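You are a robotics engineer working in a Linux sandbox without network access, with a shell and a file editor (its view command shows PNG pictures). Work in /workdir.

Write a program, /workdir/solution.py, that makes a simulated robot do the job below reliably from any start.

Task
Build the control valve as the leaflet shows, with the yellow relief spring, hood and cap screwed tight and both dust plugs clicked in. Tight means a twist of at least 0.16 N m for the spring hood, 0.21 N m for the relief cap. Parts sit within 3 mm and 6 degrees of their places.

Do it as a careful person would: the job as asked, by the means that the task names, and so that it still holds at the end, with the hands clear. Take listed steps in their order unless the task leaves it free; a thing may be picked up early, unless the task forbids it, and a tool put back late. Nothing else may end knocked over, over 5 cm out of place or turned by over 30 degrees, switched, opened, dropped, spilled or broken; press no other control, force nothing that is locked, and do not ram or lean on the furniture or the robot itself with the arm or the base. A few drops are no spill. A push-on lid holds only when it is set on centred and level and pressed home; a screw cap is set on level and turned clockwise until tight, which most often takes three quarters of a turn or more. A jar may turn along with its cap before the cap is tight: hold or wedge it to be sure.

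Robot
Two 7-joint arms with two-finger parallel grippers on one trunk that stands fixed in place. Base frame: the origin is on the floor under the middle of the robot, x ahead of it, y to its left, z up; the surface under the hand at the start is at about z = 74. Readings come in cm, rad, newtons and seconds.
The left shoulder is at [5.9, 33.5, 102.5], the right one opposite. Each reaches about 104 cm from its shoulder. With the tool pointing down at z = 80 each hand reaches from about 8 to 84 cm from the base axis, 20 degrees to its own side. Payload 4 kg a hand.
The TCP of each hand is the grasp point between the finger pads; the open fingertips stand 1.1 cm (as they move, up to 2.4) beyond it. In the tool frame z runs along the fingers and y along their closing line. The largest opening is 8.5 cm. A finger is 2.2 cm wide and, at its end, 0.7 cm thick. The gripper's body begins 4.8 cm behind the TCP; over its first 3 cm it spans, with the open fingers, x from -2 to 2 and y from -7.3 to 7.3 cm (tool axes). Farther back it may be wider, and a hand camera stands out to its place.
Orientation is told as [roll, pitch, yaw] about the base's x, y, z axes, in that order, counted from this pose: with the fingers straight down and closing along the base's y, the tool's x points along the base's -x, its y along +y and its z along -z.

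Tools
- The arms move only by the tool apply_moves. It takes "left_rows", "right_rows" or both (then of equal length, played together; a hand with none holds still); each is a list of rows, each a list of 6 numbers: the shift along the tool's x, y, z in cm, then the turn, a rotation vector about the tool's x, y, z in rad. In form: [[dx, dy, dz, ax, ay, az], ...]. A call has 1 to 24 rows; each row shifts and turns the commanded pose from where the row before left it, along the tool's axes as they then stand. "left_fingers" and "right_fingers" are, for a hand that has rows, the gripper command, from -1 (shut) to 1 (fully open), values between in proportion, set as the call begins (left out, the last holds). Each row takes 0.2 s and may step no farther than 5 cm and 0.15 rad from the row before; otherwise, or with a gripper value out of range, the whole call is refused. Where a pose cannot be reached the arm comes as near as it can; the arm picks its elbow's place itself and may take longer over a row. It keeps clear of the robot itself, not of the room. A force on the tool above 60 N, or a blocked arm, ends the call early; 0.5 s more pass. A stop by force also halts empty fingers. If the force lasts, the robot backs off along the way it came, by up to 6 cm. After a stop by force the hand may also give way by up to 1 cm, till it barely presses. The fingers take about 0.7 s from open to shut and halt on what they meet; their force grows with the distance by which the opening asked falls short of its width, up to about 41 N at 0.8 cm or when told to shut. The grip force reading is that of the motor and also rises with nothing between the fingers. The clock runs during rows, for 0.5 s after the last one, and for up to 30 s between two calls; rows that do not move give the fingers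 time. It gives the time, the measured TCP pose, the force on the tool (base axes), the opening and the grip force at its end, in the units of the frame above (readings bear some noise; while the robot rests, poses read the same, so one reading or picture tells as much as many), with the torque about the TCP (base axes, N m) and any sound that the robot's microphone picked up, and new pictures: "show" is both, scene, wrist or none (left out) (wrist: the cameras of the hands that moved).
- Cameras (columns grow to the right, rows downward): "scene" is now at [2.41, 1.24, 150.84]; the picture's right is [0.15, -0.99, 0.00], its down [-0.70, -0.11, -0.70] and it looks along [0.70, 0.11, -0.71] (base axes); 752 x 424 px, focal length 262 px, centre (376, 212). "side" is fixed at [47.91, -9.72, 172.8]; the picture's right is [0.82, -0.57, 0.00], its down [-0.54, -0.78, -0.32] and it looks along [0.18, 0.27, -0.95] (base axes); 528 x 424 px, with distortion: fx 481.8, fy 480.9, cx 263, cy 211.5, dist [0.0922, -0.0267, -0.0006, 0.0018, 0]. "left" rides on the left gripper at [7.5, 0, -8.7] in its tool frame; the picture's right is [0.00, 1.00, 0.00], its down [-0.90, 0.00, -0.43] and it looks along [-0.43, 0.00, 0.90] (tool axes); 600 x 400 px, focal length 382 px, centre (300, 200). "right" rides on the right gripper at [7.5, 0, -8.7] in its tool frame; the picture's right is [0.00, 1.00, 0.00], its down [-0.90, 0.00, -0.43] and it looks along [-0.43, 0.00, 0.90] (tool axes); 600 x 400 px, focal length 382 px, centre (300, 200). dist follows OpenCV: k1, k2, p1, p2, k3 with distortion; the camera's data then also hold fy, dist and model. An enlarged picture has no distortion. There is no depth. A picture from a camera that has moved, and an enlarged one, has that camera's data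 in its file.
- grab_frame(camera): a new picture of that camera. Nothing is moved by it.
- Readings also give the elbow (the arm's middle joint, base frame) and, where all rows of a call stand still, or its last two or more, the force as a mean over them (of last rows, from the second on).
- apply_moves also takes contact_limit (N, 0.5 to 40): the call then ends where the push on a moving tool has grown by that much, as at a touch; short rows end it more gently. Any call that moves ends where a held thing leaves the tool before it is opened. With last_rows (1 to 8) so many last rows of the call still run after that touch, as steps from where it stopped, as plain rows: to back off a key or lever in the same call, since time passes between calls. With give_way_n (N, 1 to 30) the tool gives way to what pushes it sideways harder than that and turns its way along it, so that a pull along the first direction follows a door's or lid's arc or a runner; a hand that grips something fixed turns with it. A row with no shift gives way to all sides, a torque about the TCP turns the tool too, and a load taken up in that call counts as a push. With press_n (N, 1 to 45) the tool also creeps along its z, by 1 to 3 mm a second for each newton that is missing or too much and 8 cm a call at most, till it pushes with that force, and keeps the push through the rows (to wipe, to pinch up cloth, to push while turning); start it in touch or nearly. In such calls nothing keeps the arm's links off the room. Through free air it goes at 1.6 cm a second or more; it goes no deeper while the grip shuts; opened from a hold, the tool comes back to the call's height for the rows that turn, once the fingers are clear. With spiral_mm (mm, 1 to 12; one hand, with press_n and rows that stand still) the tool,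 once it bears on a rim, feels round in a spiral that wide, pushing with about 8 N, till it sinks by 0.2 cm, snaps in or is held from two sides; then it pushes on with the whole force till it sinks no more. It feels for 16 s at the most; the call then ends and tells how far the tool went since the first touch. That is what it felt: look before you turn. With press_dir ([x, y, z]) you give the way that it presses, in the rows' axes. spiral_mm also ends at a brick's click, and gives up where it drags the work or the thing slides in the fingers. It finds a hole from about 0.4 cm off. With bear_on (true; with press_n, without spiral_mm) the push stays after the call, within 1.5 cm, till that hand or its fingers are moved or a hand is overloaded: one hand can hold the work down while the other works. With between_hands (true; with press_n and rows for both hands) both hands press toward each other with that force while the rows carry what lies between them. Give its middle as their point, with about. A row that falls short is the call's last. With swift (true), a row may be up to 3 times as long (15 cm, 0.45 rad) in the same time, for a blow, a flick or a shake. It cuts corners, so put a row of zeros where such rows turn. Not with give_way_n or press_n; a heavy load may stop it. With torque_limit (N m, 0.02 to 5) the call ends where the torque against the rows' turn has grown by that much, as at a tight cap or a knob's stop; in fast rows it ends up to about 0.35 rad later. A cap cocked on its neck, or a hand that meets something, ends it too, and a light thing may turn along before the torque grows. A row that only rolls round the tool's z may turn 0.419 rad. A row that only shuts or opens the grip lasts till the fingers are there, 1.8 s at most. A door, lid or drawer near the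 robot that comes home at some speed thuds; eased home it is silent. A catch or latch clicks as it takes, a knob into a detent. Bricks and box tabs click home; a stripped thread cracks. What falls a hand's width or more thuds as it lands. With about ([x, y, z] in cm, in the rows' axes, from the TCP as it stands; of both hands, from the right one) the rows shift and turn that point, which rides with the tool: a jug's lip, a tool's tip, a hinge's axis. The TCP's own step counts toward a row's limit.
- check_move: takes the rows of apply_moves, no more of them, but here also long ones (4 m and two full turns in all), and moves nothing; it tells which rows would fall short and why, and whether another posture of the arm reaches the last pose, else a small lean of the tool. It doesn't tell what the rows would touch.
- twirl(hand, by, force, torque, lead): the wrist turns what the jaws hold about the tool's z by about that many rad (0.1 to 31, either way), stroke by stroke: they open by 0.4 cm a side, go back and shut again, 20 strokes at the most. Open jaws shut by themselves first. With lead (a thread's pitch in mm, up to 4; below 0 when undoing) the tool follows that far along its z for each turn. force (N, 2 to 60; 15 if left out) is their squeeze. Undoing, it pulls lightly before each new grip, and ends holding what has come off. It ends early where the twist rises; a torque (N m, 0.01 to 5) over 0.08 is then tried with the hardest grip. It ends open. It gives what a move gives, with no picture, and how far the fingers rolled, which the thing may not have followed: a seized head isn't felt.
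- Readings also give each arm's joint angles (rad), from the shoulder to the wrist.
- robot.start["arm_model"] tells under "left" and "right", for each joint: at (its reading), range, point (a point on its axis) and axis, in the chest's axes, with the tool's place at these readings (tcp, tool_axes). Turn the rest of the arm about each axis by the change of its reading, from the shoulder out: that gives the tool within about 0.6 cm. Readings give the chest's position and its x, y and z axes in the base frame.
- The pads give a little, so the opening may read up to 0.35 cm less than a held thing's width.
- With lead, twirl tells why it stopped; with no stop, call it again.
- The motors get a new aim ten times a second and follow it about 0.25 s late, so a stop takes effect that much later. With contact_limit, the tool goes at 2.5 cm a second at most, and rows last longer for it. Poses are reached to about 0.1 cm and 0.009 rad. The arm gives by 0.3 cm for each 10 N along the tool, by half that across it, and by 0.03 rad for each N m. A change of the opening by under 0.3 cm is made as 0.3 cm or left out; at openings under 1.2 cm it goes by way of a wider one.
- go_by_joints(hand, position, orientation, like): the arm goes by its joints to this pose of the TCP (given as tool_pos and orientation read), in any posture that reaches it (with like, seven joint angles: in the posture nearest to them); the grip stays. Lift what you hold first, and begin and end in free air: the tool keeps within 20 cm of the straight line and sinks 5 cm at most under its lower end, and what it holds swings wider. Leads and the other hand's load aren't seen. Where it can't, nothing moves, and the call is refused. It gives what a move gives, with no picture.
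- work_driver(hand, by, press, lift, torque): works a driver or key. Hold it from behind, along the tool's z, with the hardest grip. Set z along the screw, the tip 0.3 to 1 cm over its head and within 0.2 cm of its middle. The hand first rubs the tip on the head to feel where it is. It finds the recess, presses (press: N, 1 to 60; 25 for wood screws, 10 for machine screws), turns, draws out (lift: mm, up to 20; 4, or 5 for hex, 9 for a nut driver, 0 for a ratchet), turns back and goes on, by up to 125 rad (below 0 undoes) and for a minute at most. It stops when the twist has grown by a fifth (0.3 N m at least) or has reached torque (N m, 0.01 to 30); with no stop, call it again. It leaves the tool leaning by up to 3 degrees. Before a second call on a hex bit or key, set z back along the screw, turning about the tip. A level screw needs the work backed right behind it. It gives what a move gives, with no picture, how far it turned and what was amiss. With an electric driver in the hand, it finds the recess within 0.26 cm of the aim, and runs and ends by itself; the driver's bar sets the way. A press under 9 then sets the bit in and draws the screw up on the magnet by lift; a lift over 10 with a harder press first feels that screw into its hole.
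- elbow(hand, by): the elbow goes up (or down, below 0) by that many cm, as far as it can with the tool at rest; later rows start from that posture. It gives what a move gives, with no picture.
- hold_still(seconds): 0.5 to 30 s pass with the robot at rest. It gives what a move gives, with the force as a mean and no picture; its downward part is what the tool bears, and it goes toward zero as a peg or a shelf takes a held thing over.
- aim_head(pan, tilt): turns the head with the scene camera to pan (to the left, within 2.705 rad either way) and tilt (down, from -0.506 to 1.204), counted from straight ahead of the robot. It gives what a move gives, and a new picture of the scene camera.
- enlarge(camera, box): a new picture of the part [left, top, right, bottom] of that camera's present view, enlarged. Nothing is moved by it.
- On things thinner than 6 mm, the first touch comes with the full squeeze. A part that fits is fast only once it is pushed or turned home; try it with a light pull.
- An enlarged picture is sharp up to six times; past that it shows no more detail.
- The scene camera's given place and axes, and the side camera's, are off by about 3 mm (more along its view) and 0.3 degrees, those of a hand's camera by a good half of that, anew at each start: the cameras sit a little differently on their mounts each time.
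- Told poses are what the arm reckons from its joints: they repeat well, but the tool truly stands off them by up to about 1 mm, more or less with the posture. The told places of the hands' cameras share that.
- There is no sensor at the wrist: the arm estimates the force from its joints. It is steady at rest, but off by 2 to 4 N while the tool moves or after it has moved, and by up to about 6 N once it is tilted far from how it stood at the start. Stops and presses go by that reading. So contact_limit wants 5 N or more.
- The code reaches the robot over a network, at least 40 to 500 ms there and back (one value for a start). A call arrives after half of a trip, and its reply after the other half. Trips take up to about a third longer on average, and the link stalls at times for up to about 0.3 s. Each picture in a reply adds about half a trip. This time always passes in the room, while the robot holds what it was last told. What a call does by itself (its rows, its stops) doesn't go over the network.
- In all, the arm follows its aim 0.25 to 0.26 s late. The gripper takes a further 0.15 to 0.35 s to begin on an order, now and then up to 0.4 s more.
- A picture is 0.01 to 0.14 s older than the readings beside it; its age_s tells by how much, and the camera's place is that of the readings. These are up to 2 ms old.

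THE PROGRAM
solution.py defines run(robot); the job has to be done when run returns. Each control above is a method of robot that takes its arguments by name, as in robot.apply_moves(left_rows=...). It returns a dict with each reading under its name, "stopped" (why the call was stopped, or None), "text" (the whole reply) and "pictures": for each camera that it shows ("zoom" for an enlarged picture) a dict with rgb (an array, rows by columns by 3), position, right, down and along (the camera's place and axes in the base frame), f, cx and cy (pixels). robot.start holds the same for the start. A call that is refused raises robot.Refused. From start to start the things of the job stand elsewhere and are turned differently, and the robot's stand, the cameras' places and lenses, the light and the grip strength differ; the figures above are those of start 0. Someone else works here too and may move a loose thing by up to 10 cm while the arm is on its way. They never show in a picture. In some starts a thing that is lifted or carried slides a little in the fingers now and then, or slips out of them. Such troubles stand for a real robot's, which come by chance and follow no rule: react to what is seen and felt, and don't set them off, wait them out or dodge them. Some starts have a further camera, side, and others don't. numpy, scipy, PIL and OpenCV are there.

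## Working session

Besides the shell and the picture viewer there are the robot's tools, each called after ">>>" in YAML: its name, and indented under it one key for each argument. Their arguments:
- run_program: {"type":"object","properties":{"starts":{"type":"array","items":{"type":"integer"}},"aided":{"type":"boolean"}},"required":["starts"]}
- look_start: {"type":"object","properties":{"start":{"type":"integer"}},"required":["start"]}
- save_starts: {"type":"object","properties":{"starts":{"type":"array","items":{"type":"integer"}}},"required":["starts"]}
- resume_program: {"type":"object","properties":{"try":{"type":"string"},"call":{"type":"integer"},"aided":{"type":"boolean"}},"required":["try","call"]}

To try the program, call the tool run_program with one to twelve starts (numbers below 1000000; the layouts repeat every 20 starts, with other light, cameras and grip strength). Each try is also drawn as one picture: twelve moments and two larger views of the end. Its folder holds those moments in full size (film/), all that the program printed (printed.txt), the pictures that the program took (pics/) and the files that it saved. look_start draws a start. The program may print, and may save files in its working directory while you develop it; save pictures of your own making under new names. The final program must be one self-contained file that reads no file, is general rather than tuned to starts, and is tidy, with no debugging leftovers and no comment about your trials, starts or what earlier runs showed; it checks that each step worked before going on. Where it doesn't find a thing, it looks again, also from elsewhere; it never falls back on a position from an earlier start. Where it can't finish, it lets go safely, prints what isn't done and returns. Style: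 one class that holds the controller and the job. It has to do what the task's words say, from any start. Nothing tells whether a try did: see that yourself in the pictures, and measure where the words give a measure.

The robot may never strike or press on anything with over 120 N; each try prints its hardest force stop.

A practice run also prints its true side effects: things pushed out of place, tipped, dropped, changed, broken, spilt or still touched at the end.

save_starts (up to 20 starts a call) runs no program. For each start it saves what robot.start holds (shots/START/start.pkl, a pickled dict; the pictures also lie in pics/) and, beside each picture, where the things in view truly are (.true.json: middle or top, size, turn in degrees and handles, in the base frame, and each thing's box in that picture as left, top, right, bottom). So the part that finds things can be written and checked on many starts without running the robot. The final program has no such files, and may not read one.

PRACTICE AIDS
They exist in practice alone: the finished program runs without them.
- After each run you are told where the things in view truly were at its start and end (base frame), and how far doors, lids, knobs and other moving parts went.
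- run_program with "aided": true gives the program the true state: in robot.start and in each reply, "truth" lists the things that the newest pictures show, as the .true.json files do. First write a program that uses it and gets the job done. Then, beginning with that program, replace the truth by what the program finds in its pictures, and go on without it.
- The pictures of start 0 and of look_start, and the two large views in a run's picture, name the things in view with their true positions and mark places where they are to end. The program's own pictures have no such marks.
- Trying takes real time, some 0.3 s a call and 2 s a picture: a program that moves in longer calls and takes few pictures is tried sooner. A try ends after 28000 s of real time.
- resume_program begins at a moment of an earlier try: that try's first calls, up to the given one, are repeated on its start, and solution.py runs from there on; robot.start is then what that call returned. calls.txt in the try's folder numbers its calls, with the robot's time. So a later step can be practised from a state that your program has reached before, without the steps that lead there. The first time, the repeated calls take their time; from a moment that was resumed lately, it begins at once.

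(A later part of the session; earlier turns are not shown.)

```bash
cd /workdir && sed -n 1,420p solution.py
```

```text
"""Builds the control valve as the leaflet shows.

All lengths are in cm, angles in rad.  The hands grasp with a lean, camera on the far side, so that they
reach far enough and look down on the work.  Things are found and measured by laying their outlines over
the edges in the hand cameras' pictures.
"""
from functools import lru_cache
from types import SimpleNamespace as Record

import cv2
import numpy as np
from scipy.spatial.transform import Rotation

UP = np.array([0.0, 0.0, 1.0])
HANDS = ("left", "right")
SIDE = {"left": 1, "right": -1}
READING_ZERO = np.diag([-1.0, 1.0, -1.0])
FLIP = np.diag([1.0, -1.0, -1.0])
STILL = [0.0] * 6

# The robot.
WRIST_BEHIND_TCP = 31.0
LEAST_REACH, EASY_REACH, FULL_REACH = 29.0, 69.5, 72.3
PADS, PAD_HALF_WIDTH = np.array([0.0, 0.0, 1.5]), 1.1
FULL_OPENING = 8.5
GAP = 1.2
CAMERA_DOWN = 0.44
AZIMUTHS = np.radians(np.arange(-172.5, 173, 7.5))
LEANS = (0.25, 0.33, 0.41, 0.5, 0.6, 0.7, 0.8)
ODD_LEANS = (-0.75, -0.6, -0.45, -0.3, -0.15, 0.15, 0.25, 0.35, 0.45, 0.6, 0.75, 0.9, 1.05)
SKEWS = np.radians(np.arange(-75, 91, 15))
MOST_TWIST = 2.7
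STROKE = np.pi / 3
LEAD = 0.15 / (2 * np.pi)

# The valve body and its surroundings: heights over the table, half sizes, places along the body's length.
TABLE_ABOUT = 74.0
BODY_TOP, PLATE_TOP, BOARD_TOP = 7.4, 1.0, 2.4
BODY_HALF, PLATE_HALF, BOARD_HALF = (2.79, 9.76), (4.7, 12.3), (7.0, 8.5)
LEAFLET_TOP, LEAFLET_LEAN = 26.5, 0.5
SEATS = {"P": 7.77, "spool neck": 3.18, "relief neck": -3.18, "T": -7.77}
PORT_RADIUS = 0.89
PEG_HEIGHT = 1.4
CELL = 0.25

# From where a survey looks: rounds of places beside the body's middle, places ahead of it, and a height.
ROUNDS = (((8, 24, 40), (-20, -8, 4, 10), 32), ((0, 17, 34, 51), (-24, -13, -2), 36))

# How well a model has to match: in the survey to be worth a look or to need none, and in a close look.
FAINT, PLAIN = 0.05, 0.45
SEEN, SURE = 0.5, 0.72

# A lying spool mirrors the table and shows fewer of its edges, so these count for more.
MIRRORING = 1.3

# Colours as ranges of hue, saturation and brightness, the finger pads being a grey of 100.
GLARE = 225
COLOURS = {
    "grey": ((-60, 0.0, 55), (300, 0.11, 999)), "black": ((-60, 0.0, 0), (300, 0.4, 75)),
    "red": ((-15, 0.5, 30), (12, 1.0, 999)), "copper": ((13, 0.5, 40), (27, 1.0, 999)),
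    "brass": ((33, 0.54, 50), (52, 1.0, 999)), "green": ((75, 0.28, 30), (160, 1.0, 999)),
    "blue": ((205, 0.48, 40), (240, 1.0, 999)), "paint": ((200, 0.22, 30), (235, 1.0, 999)),
    "wood": ((24, 0.33, 50), (38, 0.58, 999)), "paper": ((-60, 0.0, 85), (300, 0.11, 999)),
}


def shape(profile, bore=(), hexagon=None, **more):
    """A turned shape: outer profile and bore as (radius, height), and a hexagon as (corner radius, height)."""
    radius = hexagon[0] if hexagon else max(r for r, _ in profile)
    return Record(profile=profile, bore=list(bore), hexagon=hexagon, radius=radius, height=profile[-1][1],
                  hollow=bore[-1][0] if len(bore) > 1 else 0.0, **more)


def part(profile, bore=(), hexagon=None, *, colour, take, width, tint=0.6, rises=(0.0,), tilts=(np.pi / 2,)):
    """A part.  At least a share of it, the tint, shows its colour.  The fingertips take it at a height where it has
    a width.  It stands with its foot at one of the rises over what bears it, or has fallen by one of the tilts."""
    stances = [(0.0, rise) for rise in rises] + [(tilt, 0.0) for tilt in tilts]
    return shape(profile, bore, hexagon, colour=colour, tint=tint, take=take, width=width, tilts=tilts, stances=stances)


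def tube(outer, inner, height):
    return [(outer, 0), (outer, height)], [(inner, height), (inner, 0)]


PLUG = [(0.85, 0), (0.85, 0.9), (1.2, 0.9), (1.2, 1.82), (1.12, 1.9)]
EITHER_WAY = (np.pi / 2, np.pi)
PARTS = {
    "hood": part([(1.85, 0), (1.85, 5.68), (1.73, 5.8)], [(1.5, 0)], colour="black", take=3.1, width=3.7,
                 tilts=EITHER_WAY),
    "red plug": part(PLUG, colour="red", take=0.95, width=2.4, tilts=EITHER_WAY),
    "blue plug": part(PLUG, colour="blue", take=0.95, width=2.4, tilts=EITHER_WAY),
    "collar": part(*tube(1.15, 0.54, 0.8), colour="brass", take=0.2, width=2.3),
    "washer": part(*tube(1.53, 1.18, 0.3), colour="copper", take=-0.3, width=3.06, rises=(0.8, 0.0), tilts=()),
    "centring spring": part(*tube(0.82, 0.56, 2.3), colour="red", take=0.6, width=1.65),
    "yellow spring": part(*tube(0.55, 0.34, 2.92), colour="brass", take=1.3, width=1.1),
    "green spring": part(*tube(0.55, 0.34, 2.92), colour="green", take=1.3, width=1.1),
    "cap": part([(1.45, 0), (1.45, 3.2), (1.4, 3.4), (1.1, 3.7)], [(1.1, 0)], (1.67, 3.2), colour="brass",
                take=1.2, width=2.9, tilts=EITHER_WAY),
    "spool": part([(0.7, 0), (0.8, 0.1), (0.8, 1.2), (0.6, 1.25), (0.6, 1.9), (0.8, 1.95), (0.8, 3.0), (0.6, 3.05),
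                   (0.6, 3.7), (0.8, 3.75), (0.8, 4.8), (0.6, 4.85), (0.6, 5.55), (0.8, 5.6), (0.8, 6.7), (0.7, 6.8),
                   (0.5, 6.8), (0.5, 10.9), (0.4, 11.0)],
                  colour="grey", tint=0.15, take=8.6, width=1.0, rises=(-1.9, 0.0)),
    "poppet": part([(0.25, 0), (0.6, 0.45), (0.6, 1.4), (0.5, 1.5), (0.3, 1.5), (0.3, 4.1), (0.2, 4.2)],
                   colour="grey", tint=0.45, take=2.8, width=0.6, tilts=(1.68,)),
}
NECKS = {"spool neck": shape([(1.5, 0), (1.5, 0.9), (1.4, 1.0)], [(0.9, 1.0), (0.81, 0.91)]),
         "relief neck": shape([(1.1, 0), (1.1, 1.1), (1.0, 1.2)], [(0.7, 1.2), (0.61, 1.11)])}
SHAPES = {**PARTS, **NECKS}
SPARE = "green spring"

# The leaflet's steps, with heights of the part's foot over the body's top: where it begins to enter, from where on
# the seat guides it, where it comes to rest, and where it belongs once it is screwed or pressed home.
STEPS = [Record(name=name, seat=seat, kind=kind, entry=entry, guided=guided, rest=rest, home=home)
         for name, seat, kind, entry, guided, rest, home in (
             ("spool", "spool neck", "set", 1.0, -2.0, -5.8, -5.8),
             ("collar", "spool neck", "set", 5.2, 4.0, 1.0, 1.0),
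             ("centring spring", "spool neck", "set", 5.2, 3.8, 1.8, 1.8),
             ("collar", "spool neck", "set", 5.2, 4.6, 4.2, 4.2),
             ("hood", "spool neck", "screw", 5.2, 1.35, 0.6, 0.0),
             ("poppet", "relief neck", "set", 1.2, -0.2, -1.2, -1.2),
             ("yellow spring", "relief neck", "set", 3.0, 1.6, 0.3, 0.3),
             ("washer", "relief neck", "set", 3.3, 0.8, 0.0, 0.0),
             ("cap", "relief neck", "screw", 3.3, 1.65, 0.9, 0.3),
             ("red plug", "P", "click", 0.0, -0.12, -0.2, -0.85),
             ("blue plug", "T", "click", 0.0, -0.12, -0.2, -0.85))]
TIGHT = 0.5
TOO_HIGH = 0.35

# The parts whose slide in the fingers the camera can measure, and the least slide that it tells for sure.
SLIDE_SEEN_FROM = {"spool": 0.0, "hood": 0.35, "cap": 0.25, "red plug": 0.25, "blue plug": 0.25}


def altered(record, **values):
    return Record(**{**vars(record), **values})


def best_first(scored):
    return sorted(scored, key=lambda pair: -pair[0])


def turn(vector):
    return Rotation.from_rotvec(vector).as_matrix()


def turn_between(start, end):
    """The rotation vector, in base axes, that takes one set of axes to another."""
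    return Rotation.from_matrix(end @ start.T).as_rotvec()


def unit(vectors):
    return vectors / np.linalg.norm(vectors, axis=-1, keepdims=True)


def wrapped(angle):
    return (angle + np.pi) % (2 * np.pi) - np.pi


def heading(azimuth):
    return np.array([np.cos(azimuth), np.sin(azimuth), 0.0])


def posed(azimuth, tilt=0.0):
    """The axes of a thing whose top is tilted toward an azimuth."""
    cos, sin, along, across = np.cos(tilt), np.sin(tilt), heading(azimuth), heading(azimuth + np.pi / 2)
    return np.column_stack([cos * along - sin * UP, across, sin * along + cos * UP])


def leaning(azimuth, lean):
    """Tool axes with the camera toward an azimuth and the fingers leaning that way."""
    return posed(azimuth, -lean) @ FLIP


def attitude(axes):
    """The azimuth and the lean of tool axes."""
    azimuth = np.arctan2(axes[0, 1], -axes[1, 1])
    return azimuth, np.arctan2(axes[:, 2] @ heading(azimuth), -axes[2, 2])


def lies(tilt):
    return abs(np.sin(tilt)) > 0.7


def thing(name, foot, azimuth=0.0, tilt=0.0):
    """A part as it stands or lies in the room."""
    form, axes = SHAPES[name], posed(azimuth, tilt) @ turn(np.pi / 6 * lies(tilt) * UP)
    return Record(name=name, form=form, foot=foot, middle=foot + form.height / 2 * axes[:, 2],
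                  azimuth=azimuth, tilt=tilt, axes=axes, doubted=False)


def moved(item, by):
    return thing(item.name, item.foot + by, item.azimuth, item.tilt)


def displaced(item, shift, spin):
    """A part shifted, and turned about its middle."""
    axes = turn(spin) @ item.axes
    x, y, _ = axes[:, 2] if abs(axes[2, 2]) < 0.9999 else axes[:, 0]
    foot = item.middle + shift - item.form.height / 2 * axes[:, 2]
    return altered(thing(item.name, foot, np.arctan2(y, x), np.arccos(axes[2, 2].clip(-1, 1))), axes=axes)


def resting(name, spot, azimuth, tilt, rise=0.0):
    """A part whose middle is over a spot, and whose lowest point is higher than that by rise."""
    form = PARTS[name]
    lowest = min(z * np.cos(tilt) - r * abs(np.sin(tilt)) for r, z in form.profile)
    return thing(name, spot - form.height / 2 * np.sin(tilt) * heading(azimuth) + (rise - lowest) * UP, azimuth, tilt)


def turns(form, tilt, step):
    """Azimuths, at most a step apart, for all the ways that a tilted part can look."""
    period = np.pi * (1 if form.hollow else 2) if lies(tilt) else STROKE if form.hexagon else step
    return np.linspace(0, period, int(np.ceil(period / step)), endpoint=False)


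def aspects(item):
    """All ways to tell how a part rests, each with an azimuth that the fingers can take it from."""
    if abs(np.sin(item.tilt)) < 0.25:
        tilt = np.pi * (item.axes[2, 2] < 0)
        corners = wrapped(np.arctan2(item.axes[1, 0], item.axes[0, 0]) + STROKE * np.arange(6))
        return [thing(item.name, item.middle - item.form.height / 2 * np.cos(tilt) * UP, azimuth, tilt)
                for azimuth in (corners if item.form.hexagon else AZIMUTHS)]
    ends = [(item.foot, item.tilt)] + [(2 * item.middle - item.foot, item.tilt - np.pi)] * bool(item.form.hollow)
    return [thing(item.name, foot, wrapped(item.azimuth + about), wrapped(tilt * np.cos(about)))
            for foot, tilt in ends for about in (0, np.pi)]


def fingertip(opening):
    """How far the fingertips stand beyond the TCP; the fingers swing on links."""
    return 2.41 + np.sqrt(5.71 ** 2 - (opening / 2 - 0.57) ** 2) - 5.71


def lowest_corner(place, axes, opening):
    """The height of the fingertips' lowest corner at a pose."""
    return place[2] + fingertip(opening) * axes[2, 2] - PAD_HALF_WIDTH * abs(axes[2, 0])


def hand_boxes(opening):
    """The hand as boxes (low corner, high corner) in tool axes; the fingers and the palm come first."""
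    y, tip = opening / 2, fingertip(opening)
    finger = [(1.1, y, y + 0.7, tip - 3.8, tip), (0.75, y + 0.7, y + 1.3, tip - 3.9, tip - 0.6),
              (1.95, y + 0.1, y + 1.7, tip - 5.6, tip - 3.8), (1.35, y + 1.7, y + 3.4, tip - 5.7, tip - 4.1),
              (1.95, max(y - 0.3, 0), min(y + 4.3, 7.3), tip - 7.4, tip - 5.6)]
    boxes = [((-x, min(s * a, s * b), c), (x, max(s * a, s * b), d)) for x, a, b, c, d in finger for s in (1, -1)]
    span = min(6.2 + 0.4 * y, 7.3)
    boxes += [((-2, -span, -9), (2, span, -4.8)), ((-5.2, -1.9, -13), (-3, 1.9, -8.5)),
              ((-3.8, -3.8, -14), (3.8, 3.8, -9.3)), ((6.2, -2, -11.8), (9.7, 2, -7.9)),
              ((-4.7, -4.7, -31), (7.5, 4.7, -14))]
    return np.array(boxes)


@lru_cache
def hand_points(opening):
    """Points all over the hand's surface, in tool axes."""
    points = []
    for low, high in hand_boxes(opening):
        spacing = 0.7 if high[2] > -4.5 else 1.6
        ticks = [np.linspace(a, b, int(np.ceil((b - a) / spacing)) + 1) for a, b in zip(low, high)]
        grid = np.stack(np.meshgrid(*ticks), axis=-1).reshape(-1, 3)
        points.append(grid[((grid == low) | (grid == high)).any(axis=1)])
    return np.vstack(points)


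def hold_at(item, corner, lean, skew, width, ground):
    """A hold with the fingertips' lowest corner at a point: the part's foot in tool axes, and its pitch there."""
    corner = np.r_[corner[:2], max(corner[2], ground + 0.1)]
    foot = (item.foot - corner) @ leaning(item.azimuth - skew, lean)
    return Record(name=item.name, foot=foot + [-np.sign(lean) * PAD_HALF_WIDTH, 0, fingertip(width)], skew=skew,
                  pitch=item.tilt + lean, width=width, grounded=corner[2] < ground + 0.15, tilt=None)


def neat_holds(item, ground, lean):
    """The one hold that takes a part squarely, so that it can be stood up or fitted."""
    form, axis = item.form, item.axes[:, 2]
    if lies(item.tilt):
        corner = item.foot + min(max(form.take, 1.7), form.height - 0.2) * axis - 0.6 * UP
    else:
        corner = item.foot + (form.take if axis[2] > 0 else min(form.height - 0.2, 2.5)) * axis
        overlap = item.middle[2] + form.height / 2 - max(corner[2], ground + 0.1)
        corner -= np.sign(lean) * np.clip(0.35 * overlap / abs(np.tan(lean)), 0.2, 0.6) * heading(item.azimuth)
    return [hold_at(item, corner, lean, 0.0, form.width, ground)]


def rough_holds(item, ground, lean):
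    """Holds that take a part anywhere and askew.  They serve only to move it, at the tilt that it has."""
    form, holds = item.form, []
    skin = np.vstack([ring(item.foot + z * item.axes[:, 2], radius_at(form, z), item.axes, 12)[0]
                      for z in np.linspace(0, form.height, 25)])
    for height in (form.height / 2,) if form.height < 3 else np.linspace(1, form.height - 1, 3 + 4 * (form.height > 8)):
        for skew in SKEWS if abs(np.sin(item.tilt)) > 0.25 else SKEWS[3:7] if form.hexagon else (0.0,):
            axes = leaning(item.azimuth - skew, lean)
            corner = item.foot + height * item.axes[:, 2] - 0.6 * UP
            corner -= 0.35 * np.sign(lean) * heading(item.azimuth - skew)
            x, y, z = ((skin - corner) @ axes).T
            between = (abs(x - np.sign(lean) * PAD_HALF_WIDTH) < PAD_HALF_WIDTH + 0.3) & (z < 0.3)
            width = np.ceil(10 * abs(y[between]).max(initial=0.3)) / 5
            if width + GAP < FULL_OPENING:
                holds.append(altered(hold_at(item, corner, lean, skew, width, ground), tilt=item.tilt))
    return holds


def slipped(hold, shift, swing):
    """A hold in which the part has shifted, and has swung about the pads."""
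    return altered(hold, foot=PADS + turn([0, swing, 0]) @ (hold.foot - PADS) + shift, pitch=hold.pitch - swing)


def carrying(hold, item):
    """The tool's pose at which a held part stands or lies as given."""
    axes = leaning(item.azimuth - hold.skew, wrapped(hold.pitch - item.tilt))
    return item.foot - axes @ hold.foot, axes


def carried(hold, place, axes):
    """A held part as it is at a pose of the tool."""
    azimuth, lean = attitude(axes)
    return thing(hold.name, place + axes @ hold.foot, azimuth + hold.skew, hold.pitch - lean)


def block(centre, azimuth, half, top, rounding=0.0):
    """An obstacle as a rounded box that stands on the table."""
    return [centre[0], centre[1], azimuth, half[0], half[1], rounding, top]


def post(foot, radius, top):
    return block(foot, 0.0, (0.0, 0.0), top, radius)


def bounds(item):
    half = item.form.height / 2 * abs(np.sin(item.tilt))
    return block(item.middle, item.azimuth, (half, 0.0), top_of(item), item.form.radius)


def beside(points, blocks):
    """How far each point is outside each block, seen from above."""
    x, y, angle, half_x, half_y, rounding, _ = np.transpose(blocks)
    dx, dy = points[:, :1] - x, points[:, 1:2] - y
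    out_x = np.abs(dx * np.cos(angle) + dy * np.sin(angle)) - half_x
    out_y = np.abs(dy * np.cos(angle) - dx * np.sin(angle)) - half_y
    return np.hypot(out_x.clip(0), out_y.clip(0)) + np.maximum(out_x, out_y).clip(max=0) - rounding


def clearances(points, blocks):
    """How far points stay from each of the blocks that they come near."""
    blocks = blocks[(blocks[:, 6] > points[:, 2].min() - 2) & (beside(points[::20], blocks).min(axis=0) < 8)]
    points = points[points[:, 2] < blocks[:, 6].max(initial=points[:, 2].min()) + 2]
    aside, above = beside(points, blocks), points[:, 2:] - blocks[:, 6]
    return (np.hypot(aside.clip(0), above.clip(0)) + np.maximum(aside, above).clip(max=0)).min(axis=0)


def ring(centre, radius, axes=np.eye(3), count=40):
    """Points and tangents of a circle about the third of the axes."""
    angle = np.linspace(0, 2 * np.pi, count, endpoint=False)
    cos, sin = np.cos(angle)[:, None], np.sin(angle)[:, None]
    return centre + radius * (cos * axes[:, 0] + sin * axes[:, 1]), cos * axes[:, 1] - sin * axes[:, 0]


def line(start, end, count):
    """Points and tangents of a straight edge."""
    start, end = np.asarray(start, float), np.asarray(end, float)
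    share = (np.arange(count)[:, None] + 0.5) / count
    return start + share * (end - start), np.tile(unit(end - start), (count, 1))


def joined(edges):
    return np.vstack([edge[0] for edge in edges]), np.vstack([edge[1] for edge in edges])


def outline(item, eye):
    """The edges of a thing that an eye sees: its rims and its flanks."""
    form, foot, axes = item.form, item.foot, item.axes
    seen = axes.T @ (eye - foot)
    off_axis = np.hypot(*seen[:2])
    steepness = off_axis / np.linalg.norm(seen)
    profile, edges = form.profile, []
    if form.hexagon:
        profile, (radius, top) = profile[2:], form.hexagon
        corners = ring(np.zeros(3), radius, count=6)[0]
        for corner, neighbour in zip(corners, np.roll(corners, 1, axis=0)):
            edges += [line(corner + z * UP, neighbour + z * UP, 8) for z in (0, top)]
            edges.append(line(corner, corner + top * UP, int(2 + 12 * steepness)))
    edges += [ring(z * UP, r, count=int(np.clip(40 * r, 12, 48))) for r, z in profile + form.bore]
    for (r0, z0), (r1, z1) in zip(profile, profile[1:]):
        if r0 == r1 and z1 - z0 > 0.5 and off_axis > 1.2 * r0:
            count = int(np.clip(20 * (z1 - z0) * steepness / np.sqrt(r0), 2, 24))
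            for sign in (1, -1):
                out = r0 * heading(np.arctan2(seen[1], seen[0]) + sign * np.arccos(r0 / off_axis))
                edges.append(line(out + z0 * UP, out + z1 * UP, count))
    points, tangents = joined(edges)
    points, tangents = foot + points @ axes.T, tangents @ axes.T
    clear = ~behind_thing(points, eye, item)
    return points[clear], tangents[clear]


def radius_at(form, z):
    radii, heights = np.transpose(form.profile)
    return np.interp(z, heights + 1e-6 * np.arange(len(heights)), radii)


def behind_thing(points, eye, item):
    """Which of the points a thing hides from an eye."""
    form = item.form
    way = (points[:, None] + unit(eye - points)[:, None] * np.geomspace(0.05, 16, 56)[:, None] - item.foot) @ item.axes
    r, z = np.hypot(way[..., 0], way[..., 1]), way[..., 2]
    outer, inner = radius_at(form, z), form.hollow or -1
    if form.hexagon:
        off_flat = np.arctan2(way[..., 1], way[..., 0]) % (np.pi / 3) - np.pi / 6
        outer = np.where(z < form.hexagon[1], outer / np.cos(off_flat), outer)
    return ((z > 0.01) & (z < form.height - 0.01) & (r < outer - 0.015) & (r > inner + 0.015)).any(axis=1)


def behind_boxes(points, eye, boxes):
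    """Which of the points are hidden from an eye by boxes, all in the boxes' axes."""
    cuts = (boxes[:, :, None] - points) / (eye - points + 1e-9)
    enter, leave = cuts.min(axis=1).max(axis=2), cuts.max(axis=1).min(axis=2)
    return ((enter < leave) & (leave > 0) & (enter < 1)).any(axis=0)


def marrow(item):
    """Points within a part's material."""
    form = item.form
    return np.vstack([ring(item.foot + z * item.axes[:, 2], (radius_at(form, z) + form.hollow) / 2, item.axes, 8)[0]
```

```bash
cd /workdir && sed -n 420,800p solution.py
```

```text
    return np.vstack([ring(item.foot + z * item.axes[:, 2], (radius_at(form, z) + form.hollow) / 2, item.axes, 8)[0]
                      for z in np.linspace(0.2, 1, 5) * form.height])


def halo(item, eye):
    """Points that an eye sees just outside a part."""
    spine = item.foot + np.linspace(0, item.form.height, 6)[:, None] * item.axes[:, 2]
    sight = unit(item.middle - eye)
    facing = posed(np.arctan2(sight[1], sight[0]), np.arccos(sight[2]))
    points = np.vstack([ring(centre, item.form.radius + 0.4, facing, 12)[0] for centre in spine])
    apart = np.linalg.norm(np.cross(spine - eye, unit(points - eye)[:, None]), axis=2)
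    return points[apart.min(axis=1) > item.form.radius + 0.3]


def frame(*items):
    """Points that frame some things."""
    return np.vstack([ring(item.foot + z * item.axes[:, 2], item.form.radius, item.axes, 12)[0]
                      for item in items for z in (0, item.form.height)])


def top_of(item):
    return frame(item)[:, 2].max()


def project(view, points):
    local = (points - view.eye) @ view.axes
    return view.centre + view.f * local[..., :2] / local[..., 2:]


def back_project(view, pixels, height):
    rays = np.column_stack([(pixels - view.centre) / view.f, np.ones(len(pixels))]) @ view.axes.T
    return view.eye + rays * (height - view.eye[2]) / rays[:, 2:]


def sample(image, pixels):
    """An image's values at pixels; zero outside it."""
    count = pixels.size // 2
    rows = np.resize(pixels, (count // 1024 + 1, 1024, 2)).astype(np.float32)
    values = cv2.remap(image, rows, None, cv2.INTER_LINEAR, borderValue=0)
    return values.reshape(-1, *image.shape[2:])[:count].reshape(pixels.shape[:-1] + image.shape[2:])


def edge_fields(image):
    """An image's edges as vectors at twice their angle: by strength, and by sureness."""
    dx, dy = (np.atleast_3d(cv2.Sobel(image, cv2.CV_32F, *order)) / 3.2 for order in ((1, 0), (0, 1)))
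    energy = (dx * dx + dy * dy).sum(axis=2, keepdims=True)
    energy += max(4 * np.median(energy), 16)
    direction = np.dstack([(dx * dx - dy * dy).sum(axis=2), 2 * (dx * dy).sum(axis=2)])
    return dict(edges=direction / energy ** 0.7, sure=direction / energy)


def layers(image):
    """A picture's colours and edges.  The matt edges are those of its warmth, which glints and shadows don't have."""
    soft = cv2.GaussianBlur(image, (0, 0), 1.0)
    colours = cv2.cvtColor(soft, cv2.COLOR_RGB2HSV)
    colours[..., 0] = (colours[..., 0] + 60) % 360 - 60
    softer = cv2.GaussianBlur(soft.clip(0, 255), (0, 0), 1.5) + 10
    warmth = 600 * (softer[..., 0] - softer[..., 2]) / softer.mean(axis=2)
    return dict(image=soft.clip(0, 255).astype(np.uint8), colours=colours.astype(np.float16),
                matt=edge_fields(warmth), **edge_fields(soft))


def coloured(view, colour):
    low, high = COLOURS[colour]
    return ((view.colours >= low) & (view.colours <= high)).all(axis=2).astype(np.float32)


def changes(view, earlier, height):
    """Where a view differs from an earlier one that was taken from about the same place over a surface."""
    corners = np.float32([[0, 0], [1, 0], [1, 1], [0, 1]] * view.size)
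    warp = cv2.getPerspectiveTransform(corners, np.float32(project(view, back_project(earlier, corners, height))))
    new = view.image + 20.0
    old = cv2.warpPerspective(earlier.image, warp, new.shape[1::-1], borderMode=cv2.BORDER_REPLICATE) + 20.0
    old *= np.median(new / old, axis=(0, 1))
    near = np.ones((5, 5))
    differs = ((new > 1.12 * cv2.dilate(old, near)) | (new < 0.88 * cv2.erode(old, near))).any(axis=2)
    return cv2.dilate(differs.astype(np.uint8), near)


def colour_fit(view, mask, item, offsets=0.0):
    """How well a mask fills a part and spares what is round it, from 0 to 1."""
    inside, outside = (sample(mask, project(view, points + offsets)).mean(axis=-1)
                       for points in (marrow(item), halo(item, view.eye)))
    return np.minimum(inside / item.form.tint, 1) * (1 - outside) ** 2


def crossings(view, points, tangents):
    """Where edge points lie in a picture, their normals there, and these at twice their angle."""
    pixels = project(view, points)
    normals = unit(project(view, points + 1e-3 * tangents) - pixels)[:, ::-1] * [1, -1]
    return pixels, normals, np.column_stack([normals[:, 0] ** 2 - normals[:, 1] ** 2, 2 * normals.prod(axis=1)])


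def match(sights, shifts, spins, pivot, pull=0.0):
    """The shift, and the spin about a pivot, that lay edges best on their views; sights are pairs of these.

    Both are mixed from the greatest ones given.  The search is a swarm of guesses that narrows as the pictures
    sharpen; pull favours small motions.
    """
    motions = np.array([np.r_[shift, 0, 0, 0] for shift in shifts] + [np.r_[0, 0, 0, spin] for spin in spins])
    tracks, across = [], []
    for view, (points, tangents) in sights:
        if len(points) >= 12:
            pixels, normals, doubled = crossings(view, points, tangents)
            ways = motions[:, None, :3] + np.cross(motions[:, None, 3:], points - pivot)
            flow = (project(view, points + 1e-3 * ways) - pixels) * 1e3
            tracks.append((view.edges, pixels, doubled, flow))
            across.append((flow * normals).sum(axis=2))
    if not tracks:
        return np.zeros((2, 3))
    across = np.hstack(across)
    spreads, ways = np.linalg.eigh(across @ across.T / across.shape[1])
    spreads = np.sqrt(np.maximum(spreads, 1e-9))
    blur = 1.0
    while np.prod(np.maximum(2 * spreads / blur, 1)) > 1500:
        blur *= 1.3
    random = np.random.default_rng(0)
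    guesses = np.vstack([np.zeros(len(motions)), random.uniform(-1, 1, (3000, len(motions)))])
    while True:
        scores = np.zeros(len(guesses))
        for edges, pixels, doubled, flow in tracks:
            field = cv2.GaussianBlur(edges, (0, 0), blur) if blur > 0.6 else edges
            scores += np.tensordot(sample(field, pixels + np.tensordot(guesses, flow, 1)), doubled)
        scores -= pull * scores.max() * (guesses ** 2).sum(axis=1)
        best = guesses[np.argsort(-scores)[:60 if blur > 1 else 8]]
        if blur < 0.1:
            return (best[0] @ motions).reshape(2, 3)
        scatter = random.normal(size=(600, len(motions))) * np.minimum(blur / spreads, 0.4) @ ways.T
        guesses = np.vstack([best, np.clip(best[np.arange(600) % len(best)] + scatter, -1, 1)])
        blur *= 0.6


def support(view, edges):
    """The share of the edge points that lie on an edge of the picture that runs the same way."""
    if len(edges[0]) < 12:
        return 0.0
    pixels, normals, doubled = crossings(view, *edges)
    near = pixels + np.array([-1.0, 0.0, 1.0])[:, None, None] * normals
    return float(((sample(view.sure, near) * doubled).sum(axis=2).max(axis=0) > 0.6).mean())


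def patches(mask, least):
    """The pixels of each connected patch of a mask that has at least so many, the largest first."""
    count, labels, stats, _ = cv2.connectedComponentsWithStats(mask.astype(np.uint8))
    return [np.argwhere(labels == label)[:, ::-1] for label in sorted(range(1, count), key=lambda k: -stats[k, 4])
            if stats[label, 4] >= least]


def rectangle(points):
    """The centre of the least rectangle round points, and the azimuth of its short side, away from the robot."""
    centre, size, degrees = cv2.minAreaRect(points[:, :2].astype(np.float32))
    return np.array(centre), (np.radians(degrees + 90 * (size[0] > size[1])) + np.pi / 2) % np.pi - np.pi / 2


class ValveBuilder:
    def __init__(self, robot):
        self.robot = robot
        self.readings = dict(robot.start)
        self.aim, self.lens, self.shoulder = {}, {}, {}
        for hand in HANDS:
            place, axes = self.aim[hand] = self.pose(hand)
            self.shoulder[hand] = np.add(robot.start["chest position"], robot.start["arm_model"][hand]["point"][1])
            picture = robot.start["pictures"][hand]
            told = np.column_stack([picture[key] for key in ("right", "down", "along")])
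            self.lens[hand] = Record(place=axes.T @ (picture["position"] - place),
                                     axes=Rotation.from_matrix(axes.T @ told).as_matrix(),
                                     f=picture["f"], size=np.array(picture["rgb"].shape[1::-1]),
                                     shift=np.zeros(3), roll=0.0, gain=np.ones(3))
        self.body, self.table = None, TABLE_ABOUT
        self.working, self.hold, self.first_views = None, None, {}
        self.boards, self.leaflet, self.pegs, self.loose, self.fitted, self.missed = [], [], [], [], [], []

    # ------------------------------------------------------------------ moving

    def call(self, control, **arguments):
        reply = getattr(self.robot, control)(**arguments)
        self.readings.update(reply)
        return reply

    def pose(self, hand):
        axes = Rotation.from_euler("xyz", self.readings[hand + "_orientation"]).as_matrix() @ READING_ZERO
        return np.array(self.readings[hand + "_tool_pos"]), axes

    def opening(self, hand):
        return self.readings[hand + "_width"]

    def force(self, hand):
        return np.array(self.readings[hand + "_wrist_force"])

    def follow(self, hand, poses, step=3.0, swing=0.1, rest=0, **options):
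        """Goes through poses in straight lines, then rests for some rows.  False if it was stopped or fell short."""
        place, axes = self.aim[hand]
        rows = []
        for next_place, next_axes in poses:
            shift, spin = next_place - place, axes.T @ turn_between(axes, next_axes)
            count = int(np.ceil(max(np.linalg.norm(shift) / step, np.linalg.norm(spin) / swing) - 1e-6))
            rows += [np.r_[(axes @ turn(spin * i / count)).T @ shift / count, spin / count].tolist()
                     for i in range(count)]
            place, axes = next_place, next_axes
        rows += [STILL] * max(rest, not rows)
        for batch in np.array_split(rows, -(-len(rows) // 24)):
            reply = self.call("apply_moves", **{hand + "_rows": batch.tolist()}, **options)
            if reply["stopped"] or "out of reach" in reply["text"]:
                self.aim[hand] = self.pose(hand)
                return False
        real_place, real_axes = self.pose(hand)
        if "press_n" in options or np.linalg.norm(real_place - place) > 0.6:
            self.aim[hand] = real_place, real_axes
        elif rest:
            self.aim[hand] = (place + real_place) / 2, turn(turn_between(axes, real_axes) / 2) @ axes
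        else:
            self.aim[hand] = place, axes
        return True

    def shift(self, hand, by, **options):
        place, axes = self.aim[hand]
        return self.follow(hand, [(place + by, axes)], **options)

    def settle(self, hand, place, axes, tolerance=0.05):
        """Comes down to a pose, and does so anew from just above until it is met closely."""
        for _ in range(4):
            self.follow(hand, [(place + 0.4 * UP, axes), (place, axes)], step=1.5, rest=2)
            if np.linalg.norm((self.pose(hand)[0] - place)[:2]) < tolerance:
                break

    def press(self, hand, force, rows=2, **options):
        """Bears straight down with a force."""
        self.follow(hand, [], rest=rows, press_n=force, press_dir=(self.pose(hand)[1].T @ -UP).tolist(), **options)

    def fingers(self, hand, opening):
        command = float(np.clip(2 * opening / FULL_OPENING - 1, -1, 1))
        self.call("apply_moves", **{hand + "_rows": [STILL], hand + "_fingers": command})

    @staticmethod
    def home(hand):
        return np.array([46.0, 34.0 * SIDE[hand], 102.0]), leaning(0, CAMERA_DOWN)

    def take_posture(self, hand):
        """Brings an arm, elbow up and camera outward, to its place beside the work."""
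        place, axes = self.home(hand)
        angles = Rotation.from_matrix(axes @ READING_ZERO).as_euler("xyz")
        self.call("go_by_joints", hand=hand, position=place.tolist(), orientation=angles.tolist(),
                  like=[0.0, 0.1, 0.0, 2.0, 0.0, 0.6, 0.0])
        self.aim[hand] = self.pose(hand)

    def stretch(self, hand, place, axes):
        """The distance from shoulder to wrist at a pose."""
        return np.linalg.norm(place - WRIST_BEHIND_TCP * axes[:, 2] - self.shoulder[hand])

    def within_reach(self, hand, place, axes):
        """A pose shifted toward the robot or away from it as far as the arm needs."""
        for shift in sorted(np.arange(-20, 20, 0.5), key=abs):
            if LEAST_REACH < self.stretch(hand, place + [shift, 0, 0], axes) < FULL_REACH:
                return place + [shift, 0, 0], axes
        return place, axes

    def travel_height(self, hold=None):
        """The height of the TCP at which the hand and what it holds, even if that slides, pass over everything."""
        tops = [top_of(item) for item in self.loose + self.fitted] + [self.table + BODY_TOP + 1.2]
        hang = np.linalg.norm(frame(carried(hold, np.zeros(3), FLIP)), axis=1).max() if hold else 0.0
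        return max(tops) + 1.3 + max(hang + 1.2, 3.0)

    def travel(self, hand, place, axes):
        """Goes up, over and down to a pose, once the other hand is out of the way.  Whether it got there."""
        if self.working != hand:
            self.park()
        self.working = hand
        level = self.travel_height(self.hold)
        place, axes = self.within_reach(hand, place, axes)
        for _ in range(3):
            here, now = self.aim[hand]
            start = np.r_[here[:2], max(here[2], level), attitude(now)]
            end = np.r_[place[:2], max(place[2], level), attitude(axes)]
            way = np.linspace(start, end, 2 + int(np.abs(end - start)[3:].sum() / 0.4))
            poses = [self.within_reach(hand, point[:3], leaning(*point[3:])) for point in way]
            if self.follow(hand, poses, step=3.0 if self.hold else 4.5, rest=2 * (place[2] >= level)):
                return place[2] >= level or self.follow(hand, [(place, axes)], rest=2)
            if self.readings["stopped"]:
                break
        return False

    def park(self):
        if self.working:
            self.travel(self.working, *self.home(self.working))
        self.working = None

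    def straighten(self, hand):
        """Takes the posture anew if the elbow has wandered off or the wrist has flipped, as that spoils the aim."""
        angles = np.abs(self.readings[hand + "_joint angles"])
        if angles[2] > 1.0 or angles[4] > 1.7:
            self.travel(hand, *self.home(hand))
            self.take_posture(hand)

    # ------------------------------------------------------------------ seeing

    def vantage(self, hand, place, axes):
        """A view without a picture: how a hand's camera is placed at a pose."""
        lens = self.lens[hand]
        return Record(f=lens.f, centre=lens.size / 2, size=lens.size, eye=place + axes @ (lens.place + lens.shift),
                      axes=axes @ lens.axes, tool=place, tool_axes=axes, opening=self.opening(hand))

    def look(self, hand, *at, margin=1.0):
        """A view from a hand's camera; with things to look at, enlarged as far as it holds them."""
        lens, view = self.lens[hand], self.vantage(hand, *self.pose(hand))
        zoom = 1
        if at:
            pixels = project(view, frame(*at))
            border = margin * lens.f / np.linalg.norm(at[0].middle - view.eye)
            zoom = min(3, *(lens.size / (np.ptp(pixels, axis=0) + 2 * border)))
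        if zoom > 1.1:
            half = lens.size / zoom / 2
            middle = np.clip((pixels.min(axis=0) + pixels.max(axis=0)) / 2, half, lens.size - half)
            reply = self.robot.enlarge(camera=hand, box=np.r_[middle - half, middle + half].round().tolist())
        else:
            reply = self.robot.grab_frame(camera=hand)
        picture = next(iter(reply["pictures"].values()))
        told = np.column_stack([picture[key] for key in ("right", "down", "along")])
        tool_axes = told @ lens.axes.T
        view = self.vantage(hand, picture["position"] - tool_axes @ lens.place, tool_axes)
        vars(view).update(layers((picture["rgb"] * lens.gain).astype(np.float32)), f=picture["f"],
                          centre=np.array([picture["cx"], picture["cy"]]) - 0.5, axes=told @ turn(lens.roll * UP),
                          size=np.array(picture["rgb"].shape[1::-1]))
        return view

    def calibrate(self, hand):
        """Finds how the camera sits on its mount and how it tints, from the way it shows the fingers."""
        lens = self.lens[hand]
        self.fingers(hand, 5.0)
        view = self.look(hand)
        corner = np.array([0, view.opening / 2, fingertip(view.opening)])

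        def on_fingers(*marks):
            points, tangents = joined([line(*((corner + mark) * [1, side, 1]), 20)
                                       for mark in marks for side in (1, -1)])
            return view.tool + points @ view.tool_axes.T, tangents @ view.tool_axes.T

        edges = on_fingers(((1.05, 0.167, -3.4), (1.05, 0.167, -0.5)), ((1.05, 0.676, -3.4), (1.05, 0.676, -0.5)),
                           ((1.05, 0.27, -3.613), (1.05, 0.58, -3.613)), ((0.75, 0.1, 0.292), (0.75, 0.58, 0.292)),
                           ((-1.15, 0.015, -2.1), (-1.15, 0.015, -0.5)))
        along = view.axes[:, 2]
        shift, spin = match([(view, edges)], (view.tool_axes * [0.6, 0.6, 0.8]).T, [0.012 * along], view.eye, 0.02)
        view.eye, view.axes = view.eye - shift, turn(-spin) @ view.axes
        if support(view, edges) < 0.6:
            return False
        pads = on_fingers(((1.05, 0.42, -3.0), (1.05, 0.42, -0.6)))[0]
        lens.shift, lens.roll = lens.shift - shift @ view.tool_axes, lens.roll - spin @ along
        lens.gain = lens.gain * 100 / np.median(sample(view.image, project(view, pads)), axis=0)
        return True

    def visible(self, view, points, slack=0.0, covers=()):
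        """Which of the points lie in the picture, hidden by neither fingers, body, boards nor some other things."""
        pixels = project(view, points)
        border = 2 + slack * view.f / np.linalg.norm(points - view.eye, axis=1, keepdims=True)
        clear = ((pixels > border) & (pixels < view.size - 1 - border)).all(axis=1)
        solids = [(view.tool, view.tool_axes, hand_boxes(view.opening)[:11] + [[-slack / 2], [slack / 2]])]
        solids += [(np.array([x, y, top - 0.1]), posed(azimuth), np.array([[(-a, -b, -10), (a, b, 0)]]))
                   for x, y, azimuth, a, b, _, top in self.bearers()]
        for origin, axes, boxes in solids:
            clear[clear] = ~behind_boxes((points[clear] - origin) @ axes, (view.eye - origin) @ axes, boxes)
        for cover in covers:
            if np.linalg.norm(cover.middle - points, axis=1).min(initial=np.inf) < 16:
                clear[clear] = ~behind_thing(points[clear], view.eye, cover)
        return clear

    def shown(self, view, edges, covers, slack=0.0):
        clear = self.visible(view, edges[0], slack, covers)
        return edges[0][clear], edges[1][clear]

    def others(self, item=None):
        """All that stands about but for one part."""
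        return [other for other in self.loose + self.fitted + self.necks() if other is not item]

    def likeness(self, view, item, covers):
        """How well a view bears out a part, by its edges and its colour, from 0 to 1."""
        inside = marrow(item)
        inside = inside[self.visible(view, inside, covers=covers)]
        if not len(inside):
            return 0.0
        mask = np.maximum(coloured(view, item.form.colour), view.colours[..., 2] > GLARE)
        tint = sample(mask, project(view, inside)).mean() / item.form.tint
        return support(view, self.shown(view, outline(item, view.eye), covers)) * min(1.5 * tint, 1)
```

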